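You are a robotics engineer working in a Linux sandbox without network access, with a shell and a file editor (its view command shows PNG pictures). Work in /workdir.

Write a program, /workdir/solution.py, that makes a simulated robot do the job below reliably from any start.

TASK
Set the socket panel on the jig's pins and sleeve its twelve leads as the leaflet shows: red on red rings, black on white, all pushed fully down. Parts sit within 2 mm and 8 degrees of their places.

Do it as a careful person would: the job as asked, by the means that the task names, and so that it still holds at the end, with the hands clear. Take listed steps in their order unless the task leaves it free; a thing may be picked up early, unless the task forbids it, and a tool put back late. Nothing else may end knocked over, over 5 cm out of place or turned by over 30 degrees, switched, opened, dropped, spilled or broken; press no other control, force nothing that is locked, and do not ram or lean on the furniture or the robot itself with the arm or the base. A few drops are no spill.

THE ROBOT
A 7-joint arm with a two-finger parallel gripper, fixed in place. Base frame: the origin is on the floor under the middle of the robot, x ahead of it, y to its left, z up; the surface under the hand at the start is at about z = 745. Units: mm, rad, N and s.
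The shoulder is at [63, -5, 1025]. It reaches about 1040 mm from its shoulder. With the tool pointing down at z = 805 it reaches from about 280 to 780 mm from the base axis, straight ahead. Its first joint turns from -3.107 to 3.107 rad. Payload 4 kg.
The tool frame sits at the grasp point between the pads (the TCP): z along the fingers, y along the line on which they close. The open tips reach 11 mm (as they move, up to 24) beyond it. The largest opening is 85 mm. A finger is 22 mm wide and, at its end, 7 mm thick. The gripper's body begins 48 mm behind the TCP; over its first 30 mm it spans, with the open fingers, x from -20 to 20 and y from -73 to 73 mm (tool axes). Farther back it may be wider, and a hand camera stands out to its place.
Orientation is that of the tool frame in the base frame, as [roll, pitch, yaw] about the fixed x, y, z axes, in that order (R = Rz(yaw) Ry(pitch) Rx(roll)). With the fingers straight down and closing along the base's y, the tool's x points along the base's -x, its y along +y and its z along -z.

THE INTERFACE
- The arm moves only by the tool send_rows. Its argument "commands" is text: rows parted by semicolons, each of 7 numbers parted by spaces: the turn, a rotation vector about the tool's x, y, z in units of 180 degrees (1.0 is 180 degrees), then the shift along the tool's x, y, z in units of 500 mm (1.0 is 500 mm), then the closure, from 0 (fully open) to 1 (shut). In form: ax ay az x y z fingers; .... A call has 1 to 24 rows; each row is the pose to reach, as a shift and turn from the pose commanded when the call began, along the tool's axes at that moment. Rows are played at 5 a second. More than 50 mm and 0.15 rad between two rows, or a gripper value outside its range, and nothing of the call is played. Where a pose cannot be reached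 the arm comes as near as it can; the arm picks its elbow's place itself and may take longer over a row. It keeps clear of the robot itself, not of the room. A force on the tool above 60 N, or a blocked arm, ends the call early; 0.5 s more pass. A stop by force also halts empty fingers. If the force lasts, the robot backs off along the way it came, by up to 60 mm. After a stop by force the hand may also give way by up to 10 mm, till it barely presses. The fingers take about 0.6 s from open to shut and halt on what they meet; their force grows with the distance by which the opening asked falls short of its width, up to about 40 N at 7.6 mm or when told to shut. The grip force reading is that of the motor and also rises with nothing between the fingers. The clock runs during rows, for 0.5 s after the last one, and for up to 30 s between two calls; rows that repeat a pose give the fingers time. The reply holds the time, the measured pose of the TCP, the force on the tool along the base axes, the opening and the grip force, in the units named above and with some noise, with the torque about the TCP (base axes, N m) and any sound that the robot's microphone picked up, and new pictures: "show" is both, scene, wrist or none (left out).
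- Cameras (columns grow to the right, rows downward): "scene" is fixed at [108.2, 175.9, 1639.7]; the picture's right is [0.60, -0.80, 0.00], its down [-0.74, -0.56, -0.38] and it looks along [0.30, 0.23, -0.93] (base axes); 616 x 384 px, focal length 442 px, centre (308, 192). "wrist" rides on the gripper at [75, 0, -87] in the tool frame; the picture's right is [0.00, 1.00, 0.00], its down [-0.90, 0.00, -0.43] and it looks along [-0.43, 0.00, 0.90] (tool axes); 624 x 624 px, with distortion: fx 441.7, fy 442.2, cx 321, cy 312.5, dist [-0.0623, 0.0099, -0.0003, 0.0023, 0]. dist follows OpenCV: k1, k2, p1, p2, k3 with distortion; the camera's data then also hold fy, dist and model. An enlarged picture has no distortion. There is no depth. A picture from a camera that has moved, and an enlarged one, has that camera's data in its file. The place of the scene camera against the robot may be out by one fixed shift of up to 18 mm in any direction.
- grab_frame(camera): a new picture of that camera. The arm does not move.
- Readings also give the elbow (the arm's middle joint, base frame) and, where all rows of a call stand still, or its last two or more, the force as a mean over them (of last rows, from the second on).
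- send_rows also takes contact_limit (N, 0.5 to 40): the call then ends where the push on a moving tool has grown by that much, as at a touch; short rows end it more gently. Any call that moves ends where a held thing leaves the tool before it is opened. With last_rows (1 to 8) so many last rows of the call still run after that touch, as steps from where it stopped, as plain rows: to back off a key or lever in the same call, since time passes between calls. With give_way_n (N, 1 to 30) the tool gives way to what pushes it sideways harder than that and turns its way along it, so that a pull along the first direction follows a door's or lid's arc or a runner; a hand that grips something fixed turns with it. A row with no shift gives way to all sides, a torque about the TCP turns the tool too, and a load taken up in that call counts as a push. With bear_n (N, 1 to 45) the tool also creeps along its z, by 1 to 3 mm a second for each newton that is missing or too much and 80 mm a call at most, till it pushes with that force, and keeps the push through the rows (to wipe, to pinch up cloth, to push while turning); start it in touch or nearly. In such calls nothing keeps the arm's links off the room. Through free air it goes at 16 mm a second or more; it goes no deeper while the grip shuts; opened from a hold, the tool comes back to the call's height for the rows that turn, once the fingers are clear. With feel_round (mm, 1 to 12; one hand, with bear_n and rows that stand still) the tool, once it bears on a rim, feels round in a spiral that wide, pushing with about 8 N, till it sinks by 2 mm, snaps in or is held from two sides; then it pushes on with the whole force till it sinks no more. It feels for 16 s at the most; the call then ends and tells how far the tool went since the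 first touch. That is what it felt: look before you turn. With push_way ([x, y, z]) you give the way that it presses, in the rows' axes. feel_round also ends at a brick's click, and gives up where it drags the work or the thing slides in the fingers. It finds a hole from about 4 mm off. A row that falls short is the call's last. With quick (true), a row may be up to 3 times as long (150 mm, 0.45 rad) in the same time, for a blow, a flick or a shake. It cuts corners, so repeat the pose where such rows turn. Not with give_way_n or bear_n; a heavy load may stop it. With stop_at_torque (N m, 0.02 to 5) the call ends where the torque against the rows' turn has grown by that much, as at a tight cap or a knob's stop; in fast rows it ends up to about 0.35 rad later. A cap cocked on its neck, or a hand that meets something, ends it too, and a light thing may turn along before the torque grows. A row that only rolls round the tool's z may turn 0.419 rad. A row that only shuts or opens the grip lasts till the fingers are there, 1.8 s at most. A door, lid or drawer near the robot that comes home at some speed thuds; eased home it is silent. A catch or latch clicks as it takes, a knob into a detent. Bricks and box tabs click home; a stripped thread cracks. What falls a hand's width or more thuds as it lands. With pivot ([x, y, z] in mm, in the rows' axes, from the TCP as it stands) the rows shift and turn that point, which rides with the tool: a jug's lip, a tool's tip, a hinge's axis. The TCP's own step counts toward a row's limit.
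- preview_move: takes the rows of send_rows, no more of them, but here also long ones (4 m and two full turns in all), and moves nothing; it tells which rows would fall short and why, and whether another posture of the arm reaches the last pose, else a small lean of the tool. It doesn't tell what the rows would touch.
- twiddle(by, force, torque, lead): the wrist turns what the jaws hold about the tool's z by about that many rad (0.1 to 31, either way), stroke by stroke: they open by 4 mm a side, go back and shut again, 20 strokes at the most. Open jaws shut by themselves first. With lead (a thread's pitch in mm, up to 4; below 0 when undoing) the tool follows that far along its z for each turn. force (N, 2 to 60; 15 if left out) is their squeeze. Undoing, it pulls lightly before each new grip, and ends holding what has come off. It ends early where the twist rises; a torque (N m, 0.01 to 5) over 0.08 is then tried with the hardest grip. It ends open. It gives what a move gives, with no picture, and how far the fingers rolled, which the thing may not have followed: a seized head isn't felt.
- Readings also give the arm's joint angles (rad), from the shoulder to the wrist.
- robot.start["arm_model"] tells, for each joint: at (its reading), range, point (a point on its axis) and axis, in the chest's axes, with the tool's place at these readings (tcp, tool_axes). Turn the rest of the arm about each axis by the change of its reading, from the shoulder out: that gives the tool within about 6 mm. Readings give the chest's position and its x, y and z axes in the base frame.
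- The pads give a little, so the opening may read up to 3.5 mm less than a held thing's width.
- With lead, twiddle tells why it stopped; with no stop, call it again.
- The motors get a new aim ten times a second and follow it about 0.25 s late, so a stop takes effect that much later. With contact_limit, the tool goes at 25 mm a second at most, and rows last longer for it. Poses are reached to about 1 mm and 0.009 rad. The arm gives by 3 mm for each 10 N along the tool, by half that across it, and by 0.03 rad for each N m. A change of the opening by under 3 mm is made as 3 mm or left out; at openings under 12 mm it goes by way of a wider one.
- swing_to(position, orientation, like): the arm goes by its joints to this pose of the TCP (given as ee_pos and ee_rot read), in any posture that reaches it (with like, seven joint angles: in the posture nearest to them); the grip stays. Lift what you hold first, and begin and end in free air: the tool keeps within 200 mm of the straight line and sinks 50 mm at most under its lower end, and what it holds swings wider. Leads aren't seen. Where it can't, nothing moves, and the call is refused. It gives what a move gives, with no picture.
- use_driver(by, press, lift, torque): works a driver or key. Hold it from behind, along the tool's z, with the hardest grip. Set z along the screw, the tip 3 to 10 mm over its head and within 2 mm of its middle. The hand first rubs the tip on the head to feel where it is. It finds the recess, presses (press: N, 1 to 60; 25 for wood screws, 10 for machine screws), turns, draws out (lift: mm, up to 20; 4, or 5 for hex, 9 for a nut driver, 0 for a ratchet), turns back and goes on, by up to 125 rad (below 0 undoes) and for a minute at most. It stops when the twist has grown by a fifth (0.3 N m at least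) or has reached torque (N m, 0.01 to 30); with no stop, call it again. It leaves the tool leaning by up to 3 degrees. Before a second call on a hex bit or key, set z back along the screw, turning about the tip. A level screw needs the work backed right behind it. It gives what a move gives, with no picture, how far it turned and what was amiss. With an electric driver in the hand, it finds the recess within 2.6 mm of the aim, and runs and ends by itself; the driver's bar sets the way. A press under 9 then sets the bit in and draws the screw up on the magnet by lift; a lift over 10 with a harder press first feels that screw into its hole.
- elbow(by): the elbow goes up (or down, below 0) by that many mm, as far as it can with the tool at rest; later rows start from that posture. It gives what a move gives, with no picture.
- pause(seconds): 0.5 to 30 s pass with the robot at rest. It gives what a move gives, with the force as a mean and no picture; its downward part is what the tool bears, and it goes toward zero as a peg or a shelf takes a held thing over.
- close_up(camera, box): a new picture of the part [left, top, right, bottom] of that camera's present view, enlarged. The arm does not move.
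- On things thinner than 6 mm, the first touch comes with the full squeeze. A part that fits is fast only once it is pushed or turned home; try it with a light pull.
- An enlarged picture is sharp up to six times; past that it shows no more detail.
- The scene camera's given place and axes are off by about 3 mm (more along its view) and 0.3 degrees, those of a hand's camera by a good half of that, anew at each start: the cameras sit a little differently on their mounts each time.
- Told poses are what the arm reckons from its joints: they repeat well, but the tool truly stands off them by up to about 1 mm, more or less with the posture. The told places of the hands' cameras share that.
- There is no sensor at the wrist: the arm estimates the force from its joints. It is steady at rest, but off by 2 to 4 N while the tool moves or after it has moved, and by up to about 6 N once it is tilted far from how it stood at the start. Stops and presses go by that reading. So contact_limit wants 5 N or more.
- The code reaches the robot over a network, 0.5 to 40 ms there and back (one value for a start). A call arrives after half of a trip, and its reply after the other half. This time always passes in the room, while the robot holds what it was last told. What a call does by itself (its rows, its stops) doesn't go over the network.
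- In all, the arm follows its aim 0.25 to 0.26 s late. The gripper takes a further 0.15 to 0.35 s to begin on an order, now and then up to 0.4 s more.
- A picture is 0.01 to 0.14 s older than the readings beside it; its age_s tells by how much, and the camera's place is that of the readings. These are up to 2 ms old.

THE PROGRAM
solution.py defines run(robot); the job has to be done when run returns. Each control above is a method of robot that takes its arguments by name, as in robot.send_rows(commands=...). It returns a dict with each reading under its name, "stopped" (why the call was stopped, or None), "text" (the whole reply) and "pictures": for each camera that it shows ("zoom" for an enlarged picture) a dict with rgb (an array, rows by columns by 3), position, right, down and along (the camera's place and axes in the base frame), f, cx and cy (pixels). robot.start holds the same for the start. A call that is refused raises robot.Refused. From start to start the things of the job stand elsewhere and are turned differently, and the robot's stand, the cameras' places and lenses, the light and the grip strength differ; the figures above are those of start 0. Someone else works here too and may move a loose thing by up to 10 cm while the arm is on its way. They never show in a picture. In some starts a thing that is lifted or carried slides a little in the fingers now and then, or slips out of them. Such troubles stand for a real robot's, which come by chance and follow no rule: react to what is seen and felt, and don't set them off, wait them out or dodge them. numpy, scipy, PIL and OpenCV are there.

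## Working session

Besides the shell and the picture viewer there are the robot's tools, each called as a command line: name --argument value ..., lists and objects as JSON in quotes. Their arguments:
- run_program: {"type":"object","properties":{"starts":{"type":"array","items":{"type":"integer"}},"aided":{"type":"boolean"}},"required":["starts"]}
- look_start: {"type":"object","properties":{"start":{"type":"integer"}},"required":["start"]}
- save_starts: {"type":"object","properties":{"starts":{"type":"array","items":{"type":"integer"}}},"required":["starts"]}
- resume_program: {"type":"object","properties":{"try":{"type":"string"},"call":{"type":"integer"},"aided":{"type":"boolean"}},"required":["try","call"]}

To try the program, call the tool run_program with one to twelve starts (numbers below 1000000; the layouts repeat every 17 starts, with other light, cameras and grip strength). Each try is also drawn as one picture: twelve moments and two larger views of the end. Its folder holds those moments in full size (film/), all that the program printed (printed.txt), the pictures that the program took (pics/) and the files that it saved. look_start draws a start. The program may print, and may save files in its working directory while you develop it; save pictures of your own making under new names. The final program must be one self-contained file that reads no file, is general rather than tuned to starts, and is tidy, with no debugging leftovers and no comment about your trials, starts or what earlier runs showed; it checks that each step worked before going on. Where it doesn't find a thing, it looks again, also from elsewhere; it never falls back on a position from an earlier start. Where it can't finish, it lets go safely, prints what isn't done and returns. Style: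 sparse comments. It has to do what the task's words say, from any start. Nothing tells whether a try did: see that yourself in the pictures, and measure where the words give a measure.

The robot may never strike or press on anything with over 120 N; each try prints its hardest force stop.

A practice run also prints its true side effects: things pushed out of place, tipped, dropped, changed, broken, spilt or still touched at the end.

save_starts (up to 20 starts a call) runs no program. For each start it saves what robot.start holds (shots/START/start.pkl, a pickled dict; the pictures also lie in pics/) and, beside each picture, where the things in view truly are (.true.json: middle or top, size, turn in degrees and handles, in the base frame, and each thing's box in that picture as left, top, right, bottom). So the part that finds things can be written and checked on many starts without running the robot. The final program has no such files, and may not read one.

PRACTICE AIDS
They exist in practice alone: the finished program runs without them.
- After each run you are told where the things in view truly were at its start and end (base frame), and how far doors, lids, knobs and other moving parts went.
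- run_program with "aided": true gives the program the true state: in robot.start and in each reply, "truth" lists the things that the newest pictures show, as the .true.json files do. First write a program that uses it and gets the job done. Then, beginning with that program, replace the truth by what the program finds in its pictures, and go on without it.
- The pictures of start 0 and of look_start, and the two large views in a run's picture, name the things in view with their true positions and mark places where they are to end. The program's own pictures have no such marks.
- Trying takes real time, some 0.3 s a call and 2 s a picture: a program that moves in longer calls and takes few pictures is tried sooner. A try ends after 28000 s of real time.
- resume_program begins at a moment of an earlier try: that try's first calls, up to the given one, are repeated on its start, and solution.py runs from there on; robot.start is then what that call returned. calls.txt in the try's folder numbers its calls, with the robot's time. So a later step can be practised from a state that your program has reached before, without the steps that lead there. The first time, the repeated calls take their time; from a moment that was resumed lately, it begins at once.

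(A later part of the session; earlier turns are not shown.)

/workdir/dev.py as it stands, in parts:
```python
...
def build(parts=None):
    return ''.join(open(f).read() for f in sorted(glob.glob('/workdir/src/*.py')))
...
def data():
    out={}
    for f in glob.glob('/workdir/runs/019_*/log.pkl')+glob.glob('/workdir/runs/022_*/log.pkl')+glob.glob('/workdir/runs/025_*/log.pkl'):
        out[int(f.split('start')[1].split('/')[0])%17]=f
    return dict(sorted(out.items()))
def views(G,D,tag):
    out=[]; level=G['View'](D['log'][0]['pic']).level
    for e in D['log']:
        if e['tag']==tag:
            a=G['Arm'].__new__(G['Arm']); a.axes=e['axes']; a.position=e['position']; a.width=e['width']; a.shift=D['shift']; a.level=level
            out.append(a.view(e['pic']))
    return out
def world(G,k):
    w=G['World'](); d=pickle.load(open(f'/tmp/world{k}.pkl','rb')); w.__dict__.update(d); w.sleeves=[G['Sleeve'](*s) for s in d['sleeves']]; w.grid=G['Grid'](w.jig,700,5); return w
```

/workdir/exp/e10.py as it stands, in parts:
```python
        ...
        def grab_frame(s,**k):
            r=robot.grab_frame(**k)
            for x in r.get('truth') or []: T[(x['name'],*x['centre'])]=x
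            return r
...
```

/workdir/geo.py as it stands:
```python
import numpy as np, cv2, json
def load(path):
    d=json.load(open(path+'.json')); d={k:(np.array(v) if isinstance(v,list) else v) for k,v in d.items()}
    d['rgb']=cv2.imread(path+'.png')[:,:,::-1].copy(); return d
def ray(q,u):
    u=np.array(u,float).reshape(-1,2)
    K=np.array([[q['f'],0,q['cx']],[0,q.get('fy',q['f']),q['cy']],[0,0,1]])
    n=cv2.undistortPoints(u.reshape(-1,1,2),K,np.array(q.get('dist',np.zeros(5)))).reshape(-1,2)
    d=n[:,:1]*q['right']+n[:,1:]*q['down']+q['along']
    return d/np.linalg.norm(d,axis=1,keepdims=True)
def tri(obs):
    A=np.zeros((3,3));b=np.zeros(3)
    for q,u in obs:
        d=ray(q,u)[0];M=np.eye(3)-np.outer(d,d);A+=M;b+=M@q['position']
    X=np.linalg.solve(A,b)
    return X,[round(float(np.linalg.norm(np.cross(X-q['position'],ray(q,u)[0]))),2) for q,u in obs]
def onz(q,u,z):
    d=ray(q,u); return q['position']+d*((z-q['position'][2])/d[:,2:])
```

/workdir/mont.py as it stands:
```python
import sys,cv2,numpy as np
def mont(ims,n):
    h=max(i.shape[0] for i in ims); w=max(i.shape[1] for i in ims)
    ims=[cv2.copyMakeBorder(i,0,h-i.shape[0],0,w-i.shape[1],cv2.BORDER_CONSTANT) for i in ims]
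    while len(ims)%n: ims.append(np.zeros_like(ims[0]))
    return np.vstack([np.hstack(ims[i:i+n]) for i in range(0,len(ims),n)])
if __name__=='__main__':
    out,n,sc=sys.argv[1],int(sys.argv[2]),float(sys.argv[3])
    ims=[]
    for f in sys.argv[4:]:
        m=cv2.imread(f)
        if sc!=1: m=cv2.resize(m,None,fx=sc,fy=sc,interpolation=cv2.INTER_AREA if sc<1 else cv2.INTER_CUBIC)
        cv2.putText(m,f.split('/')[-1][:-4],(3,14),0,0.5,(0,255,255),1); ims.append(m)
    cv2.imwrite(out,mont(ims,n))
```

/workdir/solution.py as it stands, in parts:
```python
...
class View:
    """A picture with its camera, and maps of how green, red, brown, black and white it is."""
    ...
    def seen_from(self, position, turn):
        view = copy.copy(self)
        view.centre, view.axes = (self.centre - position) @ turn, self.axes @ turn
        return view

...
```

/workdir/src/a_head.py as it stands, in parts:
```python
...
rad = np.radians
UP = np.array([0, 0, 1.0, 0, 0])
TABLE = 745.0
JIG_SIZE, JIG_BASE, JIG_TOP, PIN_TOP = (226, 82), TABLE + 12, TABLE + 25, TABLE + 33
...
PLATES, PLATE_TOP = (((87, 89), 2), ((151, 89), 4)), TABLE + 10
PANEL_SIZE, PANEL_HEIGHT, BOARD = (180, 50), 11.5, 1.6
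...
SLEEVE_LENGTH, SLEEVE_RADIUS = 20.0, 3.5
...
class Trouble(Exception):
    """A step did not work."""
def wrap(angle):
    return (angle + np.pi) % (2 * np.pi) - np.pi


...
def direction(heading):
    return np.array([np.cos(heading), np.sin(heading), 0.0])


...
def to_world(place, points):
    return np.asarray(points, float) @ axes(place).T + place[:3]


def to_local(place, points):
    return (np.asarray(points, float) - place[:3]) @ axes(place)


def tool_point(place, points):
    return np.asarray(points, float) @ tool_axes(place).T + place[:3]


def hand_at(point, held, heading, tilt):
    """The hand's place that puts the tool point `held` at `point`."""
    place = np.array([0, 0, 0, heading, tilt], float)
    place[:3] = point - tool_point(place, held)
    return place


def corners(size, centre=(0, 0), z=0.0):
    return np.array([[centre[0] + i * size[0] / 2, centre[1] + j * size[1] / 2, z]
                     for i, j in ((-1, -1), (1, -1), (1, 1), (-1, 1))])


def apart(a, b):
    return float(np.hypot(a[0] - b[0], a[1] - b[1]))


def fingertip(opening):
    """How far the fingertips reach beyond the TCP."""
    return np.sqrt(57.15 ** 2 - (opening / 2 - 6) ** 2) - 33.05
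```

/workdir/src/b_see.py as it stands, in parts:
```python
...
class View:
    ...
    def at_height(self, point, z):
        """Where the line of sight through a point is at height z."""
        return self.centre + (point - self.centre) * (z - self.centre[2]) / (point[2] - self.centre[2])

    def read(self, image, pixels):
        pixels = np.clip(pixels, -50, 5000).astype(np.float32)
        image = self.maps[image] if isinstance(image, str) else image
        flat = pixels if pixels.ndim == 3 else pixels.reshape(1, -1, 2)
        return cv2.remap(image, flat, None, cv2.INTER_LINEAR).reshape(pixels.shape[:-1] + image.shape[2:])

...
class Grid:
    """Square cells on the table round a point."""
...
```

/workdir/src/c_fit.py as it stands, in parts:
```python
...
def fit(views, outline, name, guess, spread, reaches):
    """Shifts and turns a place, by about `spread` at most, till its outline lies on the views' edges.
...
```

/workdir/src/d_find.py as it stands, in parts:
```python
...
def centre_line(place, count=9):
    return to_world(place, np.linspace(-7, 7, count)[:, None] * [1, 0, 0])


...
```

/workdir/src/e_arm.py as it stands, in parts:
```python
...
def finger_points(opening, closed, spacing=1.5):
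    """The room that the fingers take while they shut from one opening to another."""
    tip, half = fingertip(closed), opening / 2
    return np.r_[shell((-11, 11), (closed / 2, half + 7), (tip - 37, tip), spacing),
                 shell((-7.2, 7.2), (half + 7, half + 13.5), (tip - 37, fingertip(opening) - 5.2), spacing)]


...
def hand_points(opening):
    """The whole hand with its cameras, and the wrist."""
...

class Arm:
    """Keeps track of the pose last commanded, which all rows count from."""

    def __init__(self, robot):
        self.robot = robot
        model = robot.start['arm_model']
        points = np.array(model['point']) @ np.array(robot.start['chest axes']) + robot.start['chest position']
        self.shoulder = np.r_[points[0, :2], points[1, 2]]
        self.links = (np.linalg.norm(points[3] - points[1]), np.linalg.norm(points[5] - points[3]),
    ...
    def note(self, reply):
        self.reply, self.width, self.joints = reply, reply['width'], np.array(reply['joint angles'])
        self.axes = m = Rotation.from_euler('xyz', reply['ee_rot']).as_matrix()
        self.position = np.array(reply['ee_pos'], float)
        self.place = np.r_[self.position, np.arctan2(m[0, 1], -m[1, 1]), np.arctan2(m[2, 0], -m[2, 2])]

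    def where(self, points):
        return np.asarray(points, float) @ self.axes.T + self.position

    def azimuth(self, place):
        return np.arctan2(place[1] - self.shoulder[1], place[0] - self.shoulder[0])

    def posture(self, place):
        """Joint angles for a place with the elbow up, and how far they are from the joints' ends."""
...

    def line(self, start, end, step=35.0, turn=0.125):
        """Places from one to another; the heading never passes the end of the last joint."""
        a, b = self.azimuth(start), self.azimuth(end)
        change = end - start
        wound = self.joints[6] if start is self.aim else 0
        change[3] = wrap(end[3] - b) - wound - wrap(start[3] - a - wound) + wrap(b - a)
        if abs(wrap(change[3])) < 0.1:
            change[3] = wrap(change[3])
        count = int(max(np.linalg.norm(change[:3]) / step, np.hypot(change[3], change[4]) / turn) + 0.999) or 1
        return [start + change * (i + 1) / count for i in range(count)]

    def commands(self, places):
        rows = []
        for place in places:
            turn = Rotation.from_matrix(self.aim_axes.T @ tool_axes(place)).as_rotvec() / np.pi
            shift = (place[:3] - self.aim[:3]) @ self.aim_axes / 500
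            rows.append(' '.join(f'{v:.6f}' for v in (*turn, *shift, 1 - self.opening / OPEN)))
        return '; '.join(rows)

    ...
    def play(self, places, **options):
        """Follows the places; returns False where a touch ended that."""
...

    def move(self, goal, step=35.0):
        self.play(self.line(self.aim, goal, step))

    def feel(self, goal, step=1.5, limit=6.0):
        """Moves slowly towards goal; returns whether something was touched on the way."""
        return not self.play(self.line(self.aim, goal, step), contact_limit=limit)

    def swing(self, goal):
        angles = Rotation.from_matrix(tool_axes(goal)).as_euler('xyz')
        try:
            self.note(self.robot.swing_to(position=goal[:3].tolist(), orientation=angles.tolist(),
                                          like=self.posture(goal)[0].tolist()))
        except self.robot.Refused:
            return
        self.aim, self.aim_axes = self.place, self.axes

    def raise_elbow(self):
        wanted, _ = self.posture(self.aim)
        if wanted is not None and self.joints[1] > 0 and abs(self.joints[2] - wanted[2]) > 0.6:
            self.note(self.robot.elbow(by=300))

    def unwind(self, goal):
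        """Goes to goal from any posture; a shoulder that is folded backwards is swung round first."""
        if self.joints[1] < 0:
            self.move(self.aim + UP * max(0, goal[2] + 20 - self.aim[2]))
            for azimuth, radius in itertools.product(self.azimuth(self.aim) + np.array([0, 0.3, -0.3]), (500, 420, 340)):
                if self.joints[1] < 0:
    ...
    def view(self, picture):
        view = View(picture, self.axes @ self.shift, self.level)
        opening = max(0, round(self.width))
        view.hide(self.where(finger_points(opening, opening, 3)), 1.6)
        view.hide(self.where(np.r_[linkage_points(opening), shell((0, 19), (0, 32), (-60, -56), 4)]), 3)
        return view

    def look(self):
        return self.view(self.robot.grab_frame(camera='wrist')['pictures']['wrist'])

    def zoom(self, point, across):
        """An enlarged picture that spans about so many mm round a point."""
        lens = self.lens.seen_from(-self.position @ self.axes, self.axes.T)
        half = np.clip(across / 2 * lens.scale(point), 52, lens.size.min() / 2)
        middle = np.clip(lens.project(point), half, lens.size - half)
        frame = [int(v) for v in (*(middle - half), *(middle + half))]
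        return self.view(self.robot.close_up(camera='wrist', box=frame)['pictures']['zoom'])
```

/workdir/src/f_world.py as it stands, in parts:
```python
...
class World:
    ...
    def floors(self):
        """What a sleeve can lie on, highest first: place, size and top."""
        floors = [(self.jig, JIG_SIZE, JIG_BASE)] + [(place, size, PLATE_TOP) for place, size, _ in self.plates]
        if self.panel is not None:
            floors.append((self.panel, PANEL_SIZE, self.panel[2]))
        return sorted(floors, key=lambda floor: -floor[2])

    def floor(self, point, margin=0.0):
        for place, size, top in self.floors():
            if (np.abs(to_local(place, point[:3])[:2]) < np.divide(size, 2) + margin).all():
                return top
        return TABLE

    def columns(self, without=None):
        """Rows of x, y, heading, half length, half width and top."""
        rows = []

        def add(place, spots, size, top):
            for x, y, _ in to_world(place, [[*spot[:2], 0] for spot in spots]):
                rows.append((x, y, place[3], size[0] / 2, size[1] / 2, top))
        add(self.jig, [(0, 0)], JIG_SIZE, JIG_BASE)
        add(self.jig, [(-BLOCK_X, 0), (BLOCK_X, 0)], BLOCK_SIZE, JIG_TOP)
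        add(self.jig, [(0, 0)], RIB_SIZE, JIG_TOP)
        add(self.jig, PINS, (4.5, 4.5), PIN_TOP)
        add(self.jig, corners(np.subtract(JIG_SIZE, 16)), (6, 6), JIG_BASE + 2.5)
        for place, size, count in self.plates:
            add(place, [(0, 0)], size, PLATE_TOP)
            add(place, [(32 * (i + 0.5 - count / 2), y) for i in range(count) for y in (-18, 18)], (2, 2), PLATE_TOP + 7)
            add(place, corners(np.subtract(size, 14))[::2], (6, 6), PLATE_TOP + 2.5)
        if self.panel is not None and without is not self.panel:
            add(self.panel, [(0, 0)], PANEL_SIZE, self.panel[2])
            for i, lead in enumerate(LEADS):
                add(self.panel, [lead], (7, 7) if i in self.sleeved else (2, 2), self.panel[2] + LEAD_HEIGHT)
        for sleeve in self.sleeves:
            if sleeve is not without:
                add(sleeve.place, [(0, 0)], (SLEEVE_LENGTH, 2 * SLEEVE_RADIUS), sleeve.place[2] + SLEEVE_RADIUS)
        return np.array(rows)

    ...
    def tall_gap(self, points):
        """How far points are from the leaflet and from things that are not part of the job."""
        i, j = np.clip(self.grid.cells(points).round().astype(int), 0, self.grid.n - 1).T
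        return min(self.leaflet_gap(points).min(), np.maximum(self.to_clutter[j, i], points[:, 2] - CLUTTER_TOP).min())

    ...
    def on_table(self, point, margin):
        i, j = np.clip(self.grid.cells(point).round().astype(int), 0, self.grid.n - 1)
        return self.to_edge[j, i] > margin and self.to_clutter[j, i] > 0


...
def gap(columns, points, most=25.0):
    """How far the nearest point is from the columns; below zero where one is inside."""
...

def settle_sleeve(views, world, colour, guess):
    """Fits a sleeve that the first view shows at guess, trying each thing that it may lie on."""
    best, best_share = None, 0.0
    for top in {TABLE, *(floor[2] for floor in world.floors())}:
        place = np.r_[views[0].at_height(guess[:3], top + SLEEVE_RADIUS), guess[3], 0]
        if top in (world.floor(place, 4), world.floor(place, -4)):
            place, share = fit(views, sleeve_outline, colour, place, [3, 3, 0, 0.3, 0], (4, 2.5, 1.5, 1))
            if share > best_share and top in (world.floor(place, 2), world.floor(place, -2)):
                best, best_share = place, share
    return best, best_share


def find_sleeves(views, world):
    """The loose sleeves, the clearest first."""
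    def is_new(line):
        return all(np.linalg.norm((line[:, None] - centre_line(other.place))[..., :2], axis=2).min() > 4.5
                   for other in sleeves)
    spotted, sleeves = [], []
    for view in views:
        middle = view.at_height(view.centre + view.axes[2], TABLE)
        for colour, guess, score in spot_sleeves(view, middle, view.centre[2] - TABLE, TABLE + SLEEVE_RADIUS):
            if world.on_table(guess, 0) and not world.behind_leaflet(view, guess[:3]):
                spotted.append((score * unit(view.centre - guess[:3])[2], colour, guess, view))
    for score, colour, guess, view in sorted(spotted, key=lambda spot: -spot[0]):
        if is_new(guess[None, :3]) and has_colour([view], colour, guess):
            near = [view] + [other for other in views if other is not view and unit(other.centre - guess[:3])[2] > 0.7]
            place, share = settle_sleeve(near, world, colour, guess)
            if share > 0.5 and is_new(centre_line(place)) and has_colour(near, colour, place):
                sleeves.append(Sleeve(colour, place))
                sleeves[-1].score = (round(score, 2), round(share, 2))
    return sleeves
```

View /workdir/v/a.png

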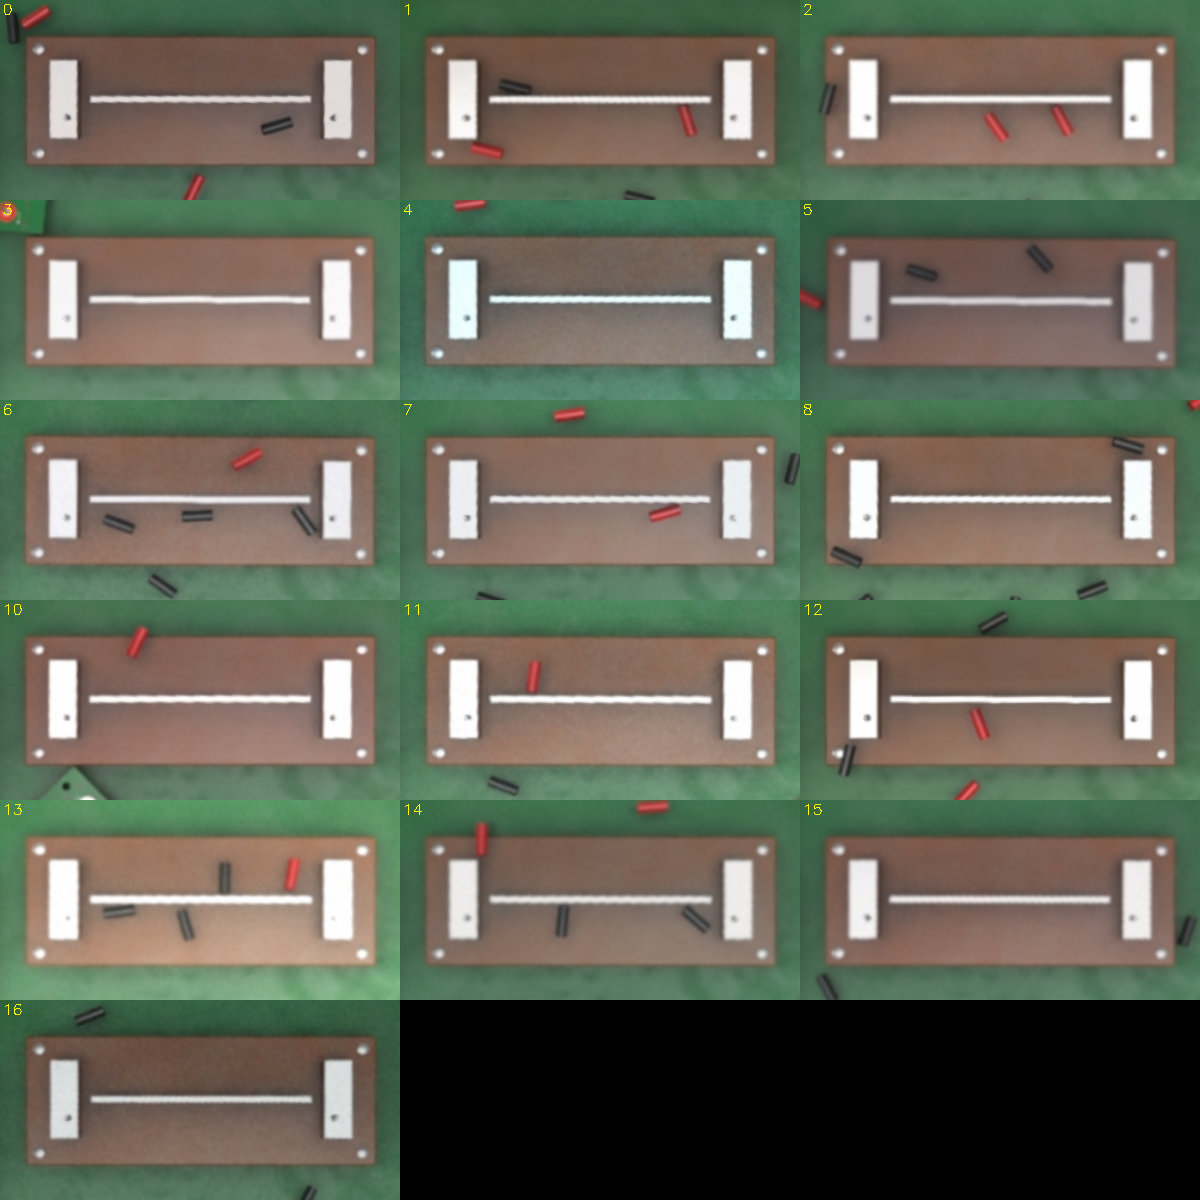

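```bash
cd /workdir && python - <<'E'
s=open('src/f_world.py').read()
s=s.replace("""        add(self.jig, corners(np.subtract(JIG_SIZE, 16)), (6, 6), JIG_BASE + 2.5)
""","").replace("""            add(place, corners(np.subtract(size, 14))[::2], (6, 6), PLATE_TOP + 2.5)
""","")
old=s[s.index("def settle_sleeve"):s.index("def find_sleeves")]
new='''def settle_sleeve(views, world, colour, guess):
    """Fits a sleeve that the first view shows at guess, trying each thing that it may lie on."""
    best, best_share = None, 0.0
    for top in {TABLE, *(floor[2] for floor in world.floors())}:
        place = np.r_[views[0].at_height(guess[:3], top + SLEEVE_RADIUS), guess[3], 0]
        if top in (world.floor(place, 4), world.floor(place, -4)):
            place, share = fit(views, sleeve_outline, colour, place, [3, 3, 0, 0.3, 0], (4, 2.5, 1.5, 1))
            if top != world.floor(place, 2) or any(world.floor(point) > top for point in centre_line(place)):
                share *= 0.7
            if share > best_share:
                best, best_share = place, share
    return best, best_share


'''
s=s.replace(old,new); open('src/f_world.py','w').write(s)
E
cat > src/g_plan.py <<'E'

# ---------------------------------------------------------------- planning

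PICK_TILT, MOUNT_TILT, PICK_LEAD = rad(-30), rad(60), 6.5
HOVER = 60.0
TIGHT, SNUG, ROOMY = 0.6, 1.2, 3.5


class Grasp:
    """A way to take a thing: the hand's turn and tilt, and where its lowest point goes beside the thing's middle."""

    def __init__(self, turn, tilt, ahead, aside, opening, width, depth):
        self.turn, self.tilt, self.ahead, self.aside = turn, tilt, ahead, aside
        self.opening, self.width, self.depth = opening, width, depth
        self.low = np.array([-11 * np.sign(tilt), 0, fingertip(width)])
        self.margin = (opening - width) / 2 - abs(aside)
        self.ready = (tilt, ahead, width) == (PICK_TILT, PICK_LEAD, 2 * SLEEVE_RADIUS)

    def hand(self, place):
        heading = place[3] + self.turn
        point = place[:3] + self.ahead * direction(heading) + self.aside * direction(heading + np.pi / 2)
        return hand_at(point - [0, 0, self.depth], self.low, heading, self.tilt)


def sleeve_grasps():
    across = [(PICK_TILT, PICK_LEAD), (0, 0), (0, 7), (0, -7), (rad(30), -2), (PICK_TILT, 2), (0, 12), (0, -12), (0, 16), (0, -16)]
    by_ends = [(0, 0), (0, 5), (0, -5), (rad(25), -2), (rad(-25), 2), (0, 8), (0, -8), (0, 9.5), (0, -9.5)]
    for turns, ways, width in (((0, np.pi), across, 2 * SLEEVE_RADIUS), ((np.pi / 2, -np.pi / 2), by_ends, SLEEVE_LENGTH)):
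        for (tilt, ahead), (extra, aside), turn in itertools.product(
                ways, ((9, 0), (5.5, 0), (5.5, 1.3), (5.5, -1.3), (5.5, 2), (5.5, -2)), turns):
            yield Grasp(turn, tilt, ahead, aside, width + extra, width, SLEEVE_RADIUS - 0.5)


def panel_grasps():
    for tilt, ahead, depth, (extra, aside), turn in itertools.product(
            (0, rad(15), rad(-15)), (0, 13, -13, 26, -26, 39, -39, 52, -52), (5.5, 3.5), ((14, 0), (6, 0)), (0, np.pi)):
        yield Grasp(turn, tilt, ahead - 11 * np.sign(tilt), aside, PANEL_SIZE[1] + extra, PANEL_SIZE[1], depth + 4 * abs(tilt))


def hand_gap(world, columns, place, opening, load=()):
    """How much room the hand has, apart from the fingertips."""
    points = tool_point(place, np.vstack([hand_points(opening), *load]))
    return min(gap(columns, points), points[:, 2].min() - TABLE, world.tall_gap(points) - 8)


def usable(arm, world, columns, place, opening, lift=HOVER):
    return (hand_gap(world, columns, place, opening) > 4 and world.tall_gap(tool_point(place, finger_points(opening, opening, 6))) > 2
            and min(arm.posture(place)[1], arm.posture(place + UP * lift)[1]) > 0.1)


def plan_grasp(arm, world, thing, place, grasps, tried=()):
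    """The first of the grasps with room to spare, else the one with the most."""
    columns = world.columns(without=thing)
    best, best_rank = None, TIGHT
    for grasp in grasps:
        hand = grasp.hand(place)
        higher = columns[columns[:, 5] > place[2] - grasp.depth]
        if min(grasp.margin, SNUG * 2) + grasp.ready * 2 > best_rank:
            grasp.margin = min(grasp.margin, gap(higher, tool_point(hand, finger_points(grasp.opening, grasp.width))))
            rank = min(grasp.margin, SNUG * 2) + 2 * (grasp.ready and grasp.margin > SNUG)
            rank -= sum((grasp.turn, grasp.tilt, grasp.ahead) == (other.turn, other.tilt, other.ahead) for other in tried)
            if rank > best_rank and usable(arm, world, columns, hand, grasp.opening):
                best, best_rank = grasp, rank
    return best


def plan_spot(arm, world, grasp, near):
    """A free place on the table to lay a held sleeve, from which it can be taken ready for a lead."""
    columns = world.columns()
    spots = Grid(world.jig, 400, 20).points(TABLE + SLEEVE_RADIUS).reshape(-1, 3)
    home = to_world(world.jig, [0, -90, 0])
    for spot in sorted(spots, key=lambda spot: apart(spot, near) + apart(spot, home)):
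        if world.on_table(spot, 60) and gap(columns, spot[None], 50) > 36 and world.tall_gap(spot[None]) > 50:
            for turn in (0, 0.8, -0.8, 1.6, -1.6, 2.4, -2.4, 3.1):
                place = np.r_[spot, near[3] + turn, 0]
                ready = [other for other in sleeve_grasps() if other.ready and other.margin > ROOMY]
                if usable(arm, world, columns, grasp.hand(place), grasp.opening) and plan_grasp(arm, world, None, place, ready):
                    return place
    raise Trouble('there is no free place to lay a sleeve')
E
cat > t12.py <<'E'
from dev import *
exec(build())
import collections
class R: pass
def mkarm(k):
    r=R(); r.start=pickle.load(open(f'shots/{k}/start.pkl','rb')); return Arm(r)
if __name__=='__main__':
  for k in data():
    w=world(globals(),k); arm=mkarm(k); t0=time.time(); out=[]
    D=pickle.load(open(data()[k],'rb')); T=[t for t in D['truth'] if 'sleeve' in t['name']]
    w.sleeves=w.sleeves[:12]
    for s in w.sleeves:
        t=min(T,key=lambda t:apart(s.place,t['centre']))
        if abs(t['centre'][2]-s.place[2])>3: s.place[2]=760.5; s.place[:2]=t['centre'][:2]
    n=0
    for s in w.sleeves:
        g=plan_grasp(arm,w,s,s.place,sleeve_grasps()); L=np.round(to_local(w.jig,s.place[:3])).astype(int).tolist()
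        if g is None: out.append(f'NONE{L}')
        elif g.ready and g.margin>2: n+=1
        else: out.append(f"{L}:{'U' if g.ready else 'end' if g.width>10 else 'x'} t{np.degrees(g.tilt):.0f} a{g.ahead} m{g.margin:.1f}")
    g=plan_grasp(arm,w,w.panel,w.panel,panel_grasps()); t1=time.time()
    sp=plan_spot(arm,w,Grasp(0,0,0,0,16,7,3),w.jig)
    print(k,n,'; '.join(out),'| panel',g and (g.ahead,g.tilt,g.depth,g.opening,round(g.margin,1)),np.round(to_local(w.jig,sp[:3]))[:2],f'{t1-t0:.1f} {time.time()-t1:.1f}')
E
ls shots | tr '\n' ' '; python t12.py
```

```text
0 1 10 100 101 102 103 104 105 106 107 108 109 11 110 111 112 113 114 115 116 12 13 14 15 16 2 23 25 3 4 43 5 6 7 8 9 0 6 [-4, -59, -22]:x t0 a7 m4.5; [-110, 56, -22]:x t0 a16 m2.8; [157, 23, -22]:x t0 a12 m2.5; [-174, 104, -22]:end t25 a-2 m4.5; [49, -17, -10]:end t25 a-2 m1.3; [-126, 49, -22]:end t0 a5 m4.0 | panel (np.int64(0), 0, 5.5, 64, 7.0) [ 155. -127.] 0.8 0.0
1 9 [56, -12, -10]:x t0 a7 m0.8; [-74, -33, -10]:x t0 a12 m4.5; NONE[-55, 8, -10] | panel (np.int64(0), 0, 5.5, 64, 7.0) [ 127. -155.] 0.5 0.0
2 8 [40, -14, -10]:x t0 a12 m4.5; [-3, -18, -10]:x t0 a7 m2.8; [-112, 0, -10]:end t0 a0 m2.9; [-263, -6, -12]:end t0 a0 m3.6 | panel (np.int64(0), 0, 5.5, 64, 7.0) [  14. -127.] 0.4 0.0
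3 11 [366, 51, -22]:end t0 a-5 m4.5 | panel (np.int64(0), 0, 5.5, 64, 7.0) [ -0. -85.] 0.4 0.0
4 11 [-315, -16, -22]:x t0 a12 m2.8 | panel (np.int64(0), 0, 5.5, 64, 7.0) [ -57. -113.] 0.2 0.0
5 10 [-53, 19, -10]:end t0 a9.5 m3.3; NONE[-130, 2, -22] | panel (np.int64(0), 0, 5.5, 64, 7.0) [-43. -99.] 0.5 0.0
6 8 NONE[67, -12, -10]; [-25, -56, -22]:x t0 a16 m2.8; NONE[-53, -16, -10]; [-2, -10, -10]:end t0 a8 m3.7 | panel (np.int64(0), 0, 5.5, 64, 7.0) [ 56. -85.] 0.8 0.0
7 7 [42, -8, -10]:end t0 a9.5 m0.8; [203, -30, -12]:x t0 a12 m2.8; [-20, 58, -22]:end t0 a0 m3.2; [128, 22, -22]:end t0 a5 m3.6; [-265, -75, -22]:x t0 a16 m4.4 | panel (np.int64(0), 0, 5.5, 64, 7.0) [ 14. -99.] 0.5 0.0
8 7 [61, -59, -22]:x t0 a16 m2.8; [-100, -37, -10]:x t0 a16 m2.5; [83, 36, -10]:x t0 a16 m4.1; NONE[-297, 146, -22]; [-309, 106, -22]:end t25 a-2 m4.5 | panel (np.int64(0), 0, 5.5, 64, 7.0) [113. -85.] 0.7 0.0
10 11 [-192, 62, -22]:end t25 a-2 m4.5 | panel (np.int64(0), 0, 5.5, 64, 7.0) [ 28. -85.] 0.3 0.0
11 8 [-44, 15, -10]:x t0 a7 m4.5; [149, 62, -22]:end t25 a-2 m4.5; [-66, -56, -22]:end t0 a5 m2.5; [-172, -15, -12]:end t0 a0 m1.4 | panel (np.int64(0), 0, 5.5, 64, 7.0) [ 127. -127.] 0.6 0.1
12 9 [-14, -16, -10]:x t0 a7 m4.5; [-230, 30, -22]:end t0 a8 m2.4; [-5, 53, -22]:end t0 a9.5 m0.8 | panel (np.int64(0), 0, 5.5, 64, 7.0) [28. 85.] 0.5 0.0
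13 7 NONE[60, 17, -10]; [16, 14, -10]:x t0 a7 m4.5; [126, 126, -22]:x t0 a7 m2.8; NONE[-53, -7, -10]; [-9, -16, -10]:x t0 a7 m4.5 | panel (np.int64(0), 0, 5.5, 64, 7.0) [ 42. -99.] 0.6 0.0
14 8 [-77, 39, -10]:x t0 a0 m3.6; [-290, 56, -22]:end t25 a-2 m4.5; [-25, -13, -10]:x t0 a7 m4.5; NONE[62, -12, -10] | panel (np.int64(0), 0, 5.5, 64, 7.0) [ -99. -156.] 0.6 0.0
15 10 [-116, -58, -22]:x t0 a7 m4.5; [124, -20, -22]:end t0 a9.5 m0.9 | panel (np.int64(0), 0, 5.5, 64, 7.0) [ 85. -85.] 0.4 0.0
16 11 [-74, 57, -22]:end t0 a5 m2.6 | panel (np.int64(0), 0, 5.5, 64, 7.0) [-28. -85.] 0.2 0.0
```

```bash
cd /workdir && python - <<'E'
s=open('src/g_plan.py').read()
old=s[s.index("class Grasp:"):s.index("def hand_gap")]
new='''class Grasp:
    """A way to take a thing: the hand's turn and tilt, and where its lowest point goes beside the thing's middle."""

    def __init__(self, turn, tilt, ahead, aside, width, spare, depth, worth=0.0):
        self.turn, self.tilt, self.ahead, self.aside, self.depth, self.worth = turn, tilt, ahead, aside, depth, worth
        self.width, self.opening, self.margin = round(width), round(width + spare, 1), spare / 2 - abs(aside)
        self.ready = (tilt, ahead, width) == (PICK_TILT, PICK_LEAD, 2 * SLEEVE_RADIUS)

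    def hand(self, place):
        heading = place[3] + self.turn
        point = place[:3] + self.ahead * direction(heading) + self.aside * direction(heading + np.pi / 2)
        low = [-11 * np.sign(self.tilt), 0, fingertip(self.width)]
        return hand_at(point - [0, 0, self.depth], low, heading, self.tilt)


def sleeve_grasps():
    """Across the sleeve, by its ends, or askew; only the first kind holds it ready for a lead."""
    ways = [(0, PICK_TILT, PICK_LEAD, 2.0)]
    ways += [(0, rad(tilt), ahead, 0) for tilt, ahead in ((0, 0), (0, 7), (0, -7), (0, 12), (0, -12), (30, -2), (-30, 2))]
    ways += [(90, rad(tilt), ahead, 0) for tilt, ahead in ((0, 0), (0, 4), (0, -4), (25, -2), (-25, 2), (40, -1), (0, 7), (0, -7))]
    ways += [(0, 0, ahead, -0.3) for ahead in (16, -16)] + [(90, 0, ahead, -0.6) for ahead in (9, -9)]
    ways += [(turn, 0, ahead, -0.6) for turn in (15, -15, 78, -78, 30, -30, 66, -66, 45, -45, 55, -55) for ahead in (0, 4.5, -4.5)]
    for (turn, tilt, ahead, worth), (spare, aside), flip in itertools.product(
            ways, ((9, 0), (5.5, 0), (5.5, 1.3), (5.5, -1.3), (5.5, 2), (5.5, -2)), (0, np.pi)):
        width = SLEEVE_LENGTH * abs(np.sin(rad(turn))) + 2 * SLEEVE_RADIUS * np.cos(rad(turn))
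        yield Grasp(rad(turn) + flip, tilt, ahead, aside, width, spare, SLEEVE_RADIUS - 0.5, worth)


def panel_grasps():
    for tilt, ahead, depth, spare, turn in itertools.product(
            (0, rad(15), rad(-15)), (0, 13, -13, 26, -26, 39, -39, 52, -52), (5.5, 3.5), (14, 6), (0, np.pi)):
        yield Grasp(turn, tilt, ahead - 11 * np.sign(tilt), 0, PANEL_SIZE[1], spare, depth + 8 * abs(tilt))


'''
s=s.replace(old,new)
old=s[s.index("def plan_grasp"):s.index("def plan_spot")]
new='''def plan_grasp(arm, world, thing, place, grasps, failed=()):
    """The first of the grasps with room to spare, else the one with the most."""
    def rank(grasp):
        if grasp.margin < TIGHT:
            return -np.inf
        repeats = sum((grasp.turn, grasp.tilt, grasp.ahead) == (other.turn, other.tilt, other.ahead) for other in failed)
        return min(grasp.margin, 2 * SNUG) + min(grasp.worth, 4 * (grasp.margin - SNUG)) - 1.5 * repeats
    columns = world.columns(without=thing)
    best, best_rank = None, -np.inf
    for grasp in grasps:
        if rank(grasp) > best_rank:
            hand = grasp.hand(place)
            higher = columns[columns[:, 5] > place[2] - grasp.depth]
            grasp.margin = min(grasp.margin, gap(higher, tool_point(hand, finger_points(grasp.opening, grasp.width)), 5))
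            if rank(grasp) > best_rank and usable(arm, world, columns, hand, grasp.opening):
                best, best_rank = grasp, rank(grasp)
    return best


'''
s=s.replace(old,new); open('src/g_plan.py','w').write(s)
s=open('t12.py').read()
s=s.replace("""{'U' if g.ready else 'end' if g.width>10 else 'x'}""","""{'U' if g.ready else round(np.degrees(g.turn))}""").replace("Grasp(0,0,0,0,16,7,3)","Grasp(0,0,0,0,7,9,3)").replace("elif g.ready and g.margin>2","elif g.margin>2")
open('t12.py','w').write(s)
E
python t12.py
```

```text
0 12  | panel (np.int64(0), 0, 5.5, 64, 5.0) [ 155. -127.] 0.7 0.0
1 10 [56, -12, -10]:180 t0 a7 m0.8; NONE[-55, 8, -10] | panel (np.int64(0), 0, 5.5, 64, 5.0) [ 127. -155.] 0.6 0.0
2 12  | panel (np.int64(0), 0, 5.5, 64, 5.0) [  14. -127.] 0.3 0.0
3 12  | panel (np.int64(0), 0, 5.5, 64, 5.0) [ -0. -85.] 0.3 0.0
4 12  | panel (np.int64(0), 0, 5.5, 64, 5.0) [ -57. -113.] 0.2 0.0
5 11 [-130, 2, -22]:30 t0 a0 m1.1 | panel (np.int64(0), 0, 5.5, 64, 5.0) [-43. -99.] 0.6 0.0
6 10 NONE[67, -12, -10]; [-53, -16, -10]:125 t0 a4.5 m0.8 | panel (np.int64(0), 0, 5.5, 64, 5.0) [ 56. -85.] 0.9 0.0
7 11 NONE[42, -8, -10] | panel (np.int64(0), 0, 5.5, 64, 5.0) [ 14. -99.] 0.7 0.0
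8 11 NONE[-297, 146, -22] | panel (np.int64(0), 0, 5.5, 64, 5.0) [113. -85.] 1.0 0.0
10 12  | panel (np.int64(0), 0, 5.5, 64, 5.0) [ 28. -85.] 0.3 0.0
11 12  | panel (np.int64(0), 0, 5.5, 64, 5.0) [ 127. -127.] 0.4 0.2
12 12  | panel (np.int64(0), 0, 5.5, 64, 5.0) [28. 85.] 0.5 0.0
13 10 NONE[60, 17, -10]; NONE[-53, -7, -10] | panel (np.int64(0), 0, 5.5, 64, 5.0) [ 42. -99.] 1.0 0.0
14 11 NONE[62, -12, -10] | panel (np.int64(0), 0, 5.5, 64, 5.0) [ -99. -156.] 0.8 0.1
15 12  | panel (np.int64(0), 0, 5.5, 64, 5.0) [ 85. -85.] 0.5 0.0
16 12  | panel (np.int64(0), 0, 5.5, 64, 5.0) [-28. -85.] 0.2 0.0
```

```bash
cd /workdir && cat > t13.py <<'E'
from t12 import *
k=8; w=world(globals(),k); arm=mkarm(k)
s=[s for s in w.sleeves if abs(to_local(w.jig,s.place[:3])[0]+297)<3][0]; print(s.place,np.degrees(arm.azimuth(s.place)),apart(s.place,arm.shoulder),to_local(w.leaflet,s.place[:3]),arm.links,arm.low,arm.high)
C=w.columns(s)
for g in sleeve_grasps():
    if g.margin>4 and abs(g.ahead)<7 and round(np.degrees(g.turn))%90==0 or g.margin>4 and g.ahead==0:
        h=g.hand(s.place); print(round(np.degrees(g.turn)),round(np.degrees(g.tilt)),g.ahead,'rel',round(np.degrees(wrap(h[3]-arm.azimuth(h)))),round(hand_gap(w,C,h,g.opening),1),round(arm.posture(h)[1],2),round(arm.posture(h+UP*60)[1],2))
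E
python t13.py
```

```text
[317.90982584 760.07299718 748.5          2.43790397   0.        ] 71.26123924141947 802.5115966413241 [-247.90908321   28.87558259    3.5       ] (np.float64(420.7329913377367), np.float64(314.42751151895095), np.float64(309.50012924068386)) [-3.05433 -2.19911 -3.05433  0.03491 -3.05433 -2.04204 -3.05433] [3.05433 2.19911 3.05433 2.53073 3.05433 2.04204 3.05433]
0 -30 6.5 rel 68 25.0 -1.0 -1.0
180 -30 6.5 rel -111 -41.3 -1.0 -1.0
0 0 0 rel 68 -5.6 -1.0 -1.0
180 0 0 rel -112 -9.8 -1.0 -1.0
0 30 -2 rel 69 -37.8 -1.0 -1.0
180 30 -2 rel -112 15.2 -1.0 -1.0
0 -30 2 rel 68 25.0 -1.0 -1.0
180 -30 2 rel -111 -39.0 -1.0 -1.0
90 0 0 rel 158 -25.5 -1.0 -1.0
270 0 0 rel -22 -23.7 -1.0 -1.0
90 0 4 rel 158 -22.0 -1.0 -1.0
270 0 4 rel -21 -27.3 -1.0 -1.0
90 0 -4 rel 159 -27.9 -1.0 -1.0
270 0 -4 rel -22 -21.6 -1.0 -1.0
90 25 -2 rel 158 -34.3 -1.0 -1.0
270 25 -2 rel -22 -6.2 0.53 0.49
90 -25 2 rel 158 -6.2 0.51 0.48
270 -25 2 rel -22 -34.3 -1.0 -1.0
90 40 -1 rel 159 -34.5 -1.0 -1.0
270 40 -1 rel -22 -2.7 0.46 0.42
15 0 0 rel 83 -14.5 -1.0 -1.0
195 0 0 rel -97 -26.4 -1.0 -1.0
-15 0 0 rel 53 -4.4 -1.0 -1.0
165 0 0 rel -127 -2.1 -1.0 -1.0
78 0 0 rel 146 -14.2 -1.0 -1.0
258 0 0 rel -34 -26.7 -1.0 -1.0
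-78 0 0 rel -10 -29.1 -1.0 -1.0
102 0 0 rel 170 -29.1 -1.0 -1.0
30 0 0 rel 98 -13.6 -1.0 -1.0
210 0 0 rel -82 -40.3 -1.0 -1.0
-30 0 0 rel 38 -17.1 -1.0 -1.0
150 0 0 rel -142 -17.1 -1.0 -1.0
66 0 0 rel 134 -9.6 -1.0 -1.0
246 0 0 rel -46 -22.1 -1.0 -1.0
-66 0 0 rel 2 -26.3 -1.0 -1.0
114 0 0 rel -178 -26.3 -1.0 -1.0
45 0 0 rel 113 -12.9 -1.0 -1.0
225 0 0 rel -67 -40.6 -1.0 -1.0
-45 0 0 rel 23 -29.1 -1.0 -1.0
135 0 0 rel -157 -29.1 -1.0 -1.0
55 0 0 rel 123 -11.8 -1.0 -1.0
235 0 0 rel -57 -32.3 -1.0 -1.0
-55 0 0 rel 13 -27.5 -1.0 -1.0
125 0 0 rel -167 -30.6 -1.0 -1.0
```

```bash
cd /workdir && python - <<'E'
s=open('src/g_plan.py').read()
s=s.replace("""    for (turn, tilt, ahead, worth), (spare, aside), flip in""","""    ways += [(turn, rad(tilt), ahead, -0.8) for tilt, ahead in ((25, -2), (-25, 2), (40, -0.5), (52, 1))
             for turn in (0, 90, 15, -15, 78, -78, 66, -66, 30, -30)]
    for (turn, tilt, ahead, worth), (spare, aside), flip in""")
s=s.replace("""    best, best_rank = None, -np.inf
    for grasp in grasps:
        if rank(grasp) > best_rank:
            hand = grasp.hand(place)
""","""    best, best_rank, fits = None, -np.inf, {}
    for grasp in grasps:
        way = grasp.turn, grasp.tilt, grasp.ahead
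        if rank(grasp) > best_rank and fits.get(way, True):
            hand = grasp.hand(place)
""").replace("""            if rank(grasp) > best_rank and usable(arm, world, columns, hand, grasp.opening):
                best, best_rank = grasp, rank(grasp)
""","""            if rank(grasp) > best_rank:
                fits[way] = usable(arm, world, columns, hand, grasp.opening)
                if fits[way]:
                    best, best_rank = grasp, rank(grasp)
""")
open('src/g_plan.py','w').write(s)
E
python t12.py | cut -c1-150 | grep '\[-*[0-9]*, '; cat exp/e11.py | head -20; cat runs/016_start0/printed.txt | tail -20; grep -n "snap" -r runs/01[2-6]_start0/*.txt | head -5 | cut -c1-600
```

```text
1 10 [56, -12, -10]:180 t0 a7 m0.8; NONE[-55, 8, -10] | panel (np.int64(0), 0, 5.5, 64, 5.0) [ 127. -155.] 1.1 0.0
5 11 [-130, 2, -22]:210 t40 a-0.5 m1.7 | panel (np.int64(0), 0, 5.5, 64, 5.0) [-43. -99.] 0.8 0.0
6 10 NONE[67, -12, -10]; [-53, -16, -10]:125 t0 a4.5 m0.8 | panel (np.int64(0), 0, 5.5, 64, 5.0) [ 56. -85.] 1.4 0.0
7 11 NONE[42, -8, -10] | panel (np.int64(0), 0, 5.5, 64, 5.0) [ 14. -99.] 1.0 0.0
13 10 NONE[60, 17, -10]; NONE[-53, -7, -10] | panel (np.int64(0), 0, 5.5, 64, 5.0) [ 42. -99.] 1.7 0.0
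14 11 NONE[62, -12, -10] | panel (np.int64(0), 0, 5.5, 64, 5.0) [ -99. -156.] 1.0 0.2
def run(robot):
    arm=Arm(robot)
    P=lambda az,r,z: np.r_[60+r*np.cos(az),r*np.sin(az),z,az+.5,0]
    arm.move(P(1.2,450,1040))
    for r,z in ((380,900),(480,900),(580,900),(680,900),(450,1080),(560,1080)):
        arm.move(P(1.35,r,z)); 
        try:
            for az in np.arange(1.45,2.3,.12): arm.play(arm.line(arm.aim,P(az,r,z),15))
            print(r,z,'free')
        except Trouble as e: print(r,z,round(arm.azimuth(arm.place),2),arm.joints,arm.reply['elbow'],str(e)[:90])
        try: arm.move(P(1.35,r,z))
        except Trouble as e: print('back',e)
 82.8 [408.4, 280.3, 800.5] [-3.138, -0.004, -0.771] F [0.4, -0.3, 0.9] w 2.0 0.1 None
collar 775.8000000000001 2.0
 90.5 [398.9, 289.7, 802.7] [3.138, -0.002, -0.77] F [0.5, 0.1, -0.2] w 0.0 32.4 None
800 777.6 12.7 [1.4, 0.1, 2.6] 0.0 None []
797 777.4 12.9 [0.9, -0.7, 8.4] 0.0 None []
794 777.2 13.0 [0.4, -1.4, 14.3] 0.0 None []
791 776.9 13.0 [-0.8, -3.1, 20.8] 0.0 None []
788 776.7 13.0 [-1.9, -4.3, 26.8] 0.0 None []
785 776.0 13.1 [-2.4, -5.3, 30.9] 0.0 None ['heard: snap']
782 776.0 13.1 [-3.5, -6.5, 37.6] 0.0 None []
779 775.9 13.0 [-3.5, -7.1, 43.5] 0.0 None []
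776 775.9 13.1 [-4.4, -7.7, 47.1] 0.0 None []
swing [ 0.3   1.04 -0.89  2.24  2.84  1.28 -2.37] [-0.01  0.05 -0.03 -0.02  0.    0.02  0.05] None (array([ 0. , -0.1, -0.2]), array([-0.15, -0.01, -0.27]))
runs/016_start0/printed.txt:9:785 776.0 13.1 [-2.4, -5.3, 30.9] 0.0 None ['heard: snap']
```

```bash
cd /workdir && python - <<'E'
s=open('src/e_arm.py').read()
old=s[s.index("    def line(self, start"):s.index("    def commands(self")]
new='''    def unwrapped(self, goal):
        """The goal, with a heading that is reached from here without passing the end of the last joint."""
        def wound(place, joint):
            return self.azimuth(place) + joint + wrap(place[3] - self.azimuth(place) - joint)
        goal = np.array(goal, float)
        angles, _ = self.posture(goal)
        turn = wound(goal, 0 if angles is None else angles[6]) - wound(self.aim, self.joints[6])
        goal[3] = self.aim[3] + (wrap(turn) if abs(wrap(turn)) < 0.1 else turn)
        return goal

'''
s=s.replace(old,new)
s=s.replace('''class Arm:''','''def line(start, end, step=35.0, turn=0.125):
    change = end - start
    count = max(1, int(np.ceil(max(np.linalg.norm(change[:3]) / step, np.hypot(change[3], change[4]) / turn))))
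    return [start + change * (i + 1) / count for i in range(count)]


class Arm:''')
old=s[s.index("    def move(self, goal"):s.index("    def swing(self")]
new='''    def move(self, goal, step=35.0):
        places = line(self.aim, self.unwrapped(goal), step)
        self.play(places + places[-1:])

    def feel(self, goal, step=1.5, limit=6.0):
        """Moves slowly towards goal; returns whether something was touched on the way."""
        return not self.play(line(self.aim, self.unwrapped(goal), step), contact_limit=limit)

    def lower(self, goal, point, heights, free):
        """Comes down on goal in steps, each making up for the last one's error at a tool point.

        The first `free` steps are in free air. Returns False where a later one touched something.
        """
        bias = np.zeros(5)
        for i, height in enumerate(heights):
            wanted = goal + UP * height
            if i < free:
                self.move(wanted + bias, 15)
            elif self.feel(wanted + bias):
                return False
            bias[:3] += tool_point(wanted, point) - self.where(point)
            bias[3:] += wrap(wanted - self.place)[3:]
        self.next_bias = goal + UP * heights[-1] + bias - self.aim
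        return True

'''
s=s.replace(old,new)
s=s.replace('''    def look(self):
        return self.view(self.robot.grab_frame(camera='wrist')['pictures']['wrist'])
''','''    def look(self):
        self.note(self.robot.grab_frame(camera='wrist'))
        return self.view(self.reply['pictures']['wrist'])
''').replace('''        return self.view(self.robot.close_up(camera='wrist', box=frame)['pictures']['zoom'])
''','''        self.note(self.robot.close_up(camera='wrist', box=frame))
        return self.view(self.reply['pictures']['zoom'])
''')
open('src/e_arm.py','w').write(s)
E
cat > exp/e12.py <<'E'
def run(robot):
    arm=Arm(robot)
    arm.lens=View(robot.start['pictures']['wrist']).seen_from(arm.position,arm.axes)
    def show(tag,r): print(tag,r['time'],np.round(np.array(r['ee_pos'])-arm.aim[:3],1),r['ee_rot'],r['force'])
    for rep in (0,1,2):
        for goal,step in ((np.r_[400,200,950,1.5,.3],35),(np.r_[450,350,900,-.5,-.5],35),(np.r_[450,350,880,-.5,-.5],15)):
            p=line(arm.aim,arm.unwrapped(goal),step); arm.play(p+p[-1:]*rep); show(f'rep{rep}',arm.reply)
            for i in range(2): show('   ',robot.send_rows(commands=arm.commands([arm.aim])))
    print(list(arm.reply)); r=robot.grab_frame(camera='wrist'); print(list(r)); r=robot.close_up(camera='wrist',box=[200,200,304,304]); print(list(r)); print(robot.preview_move(commands=arm.commands([arm.aim+UP*900])))
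E
cat src/*.py exp/e12.py > solution.py
```

```text
(no output)
```

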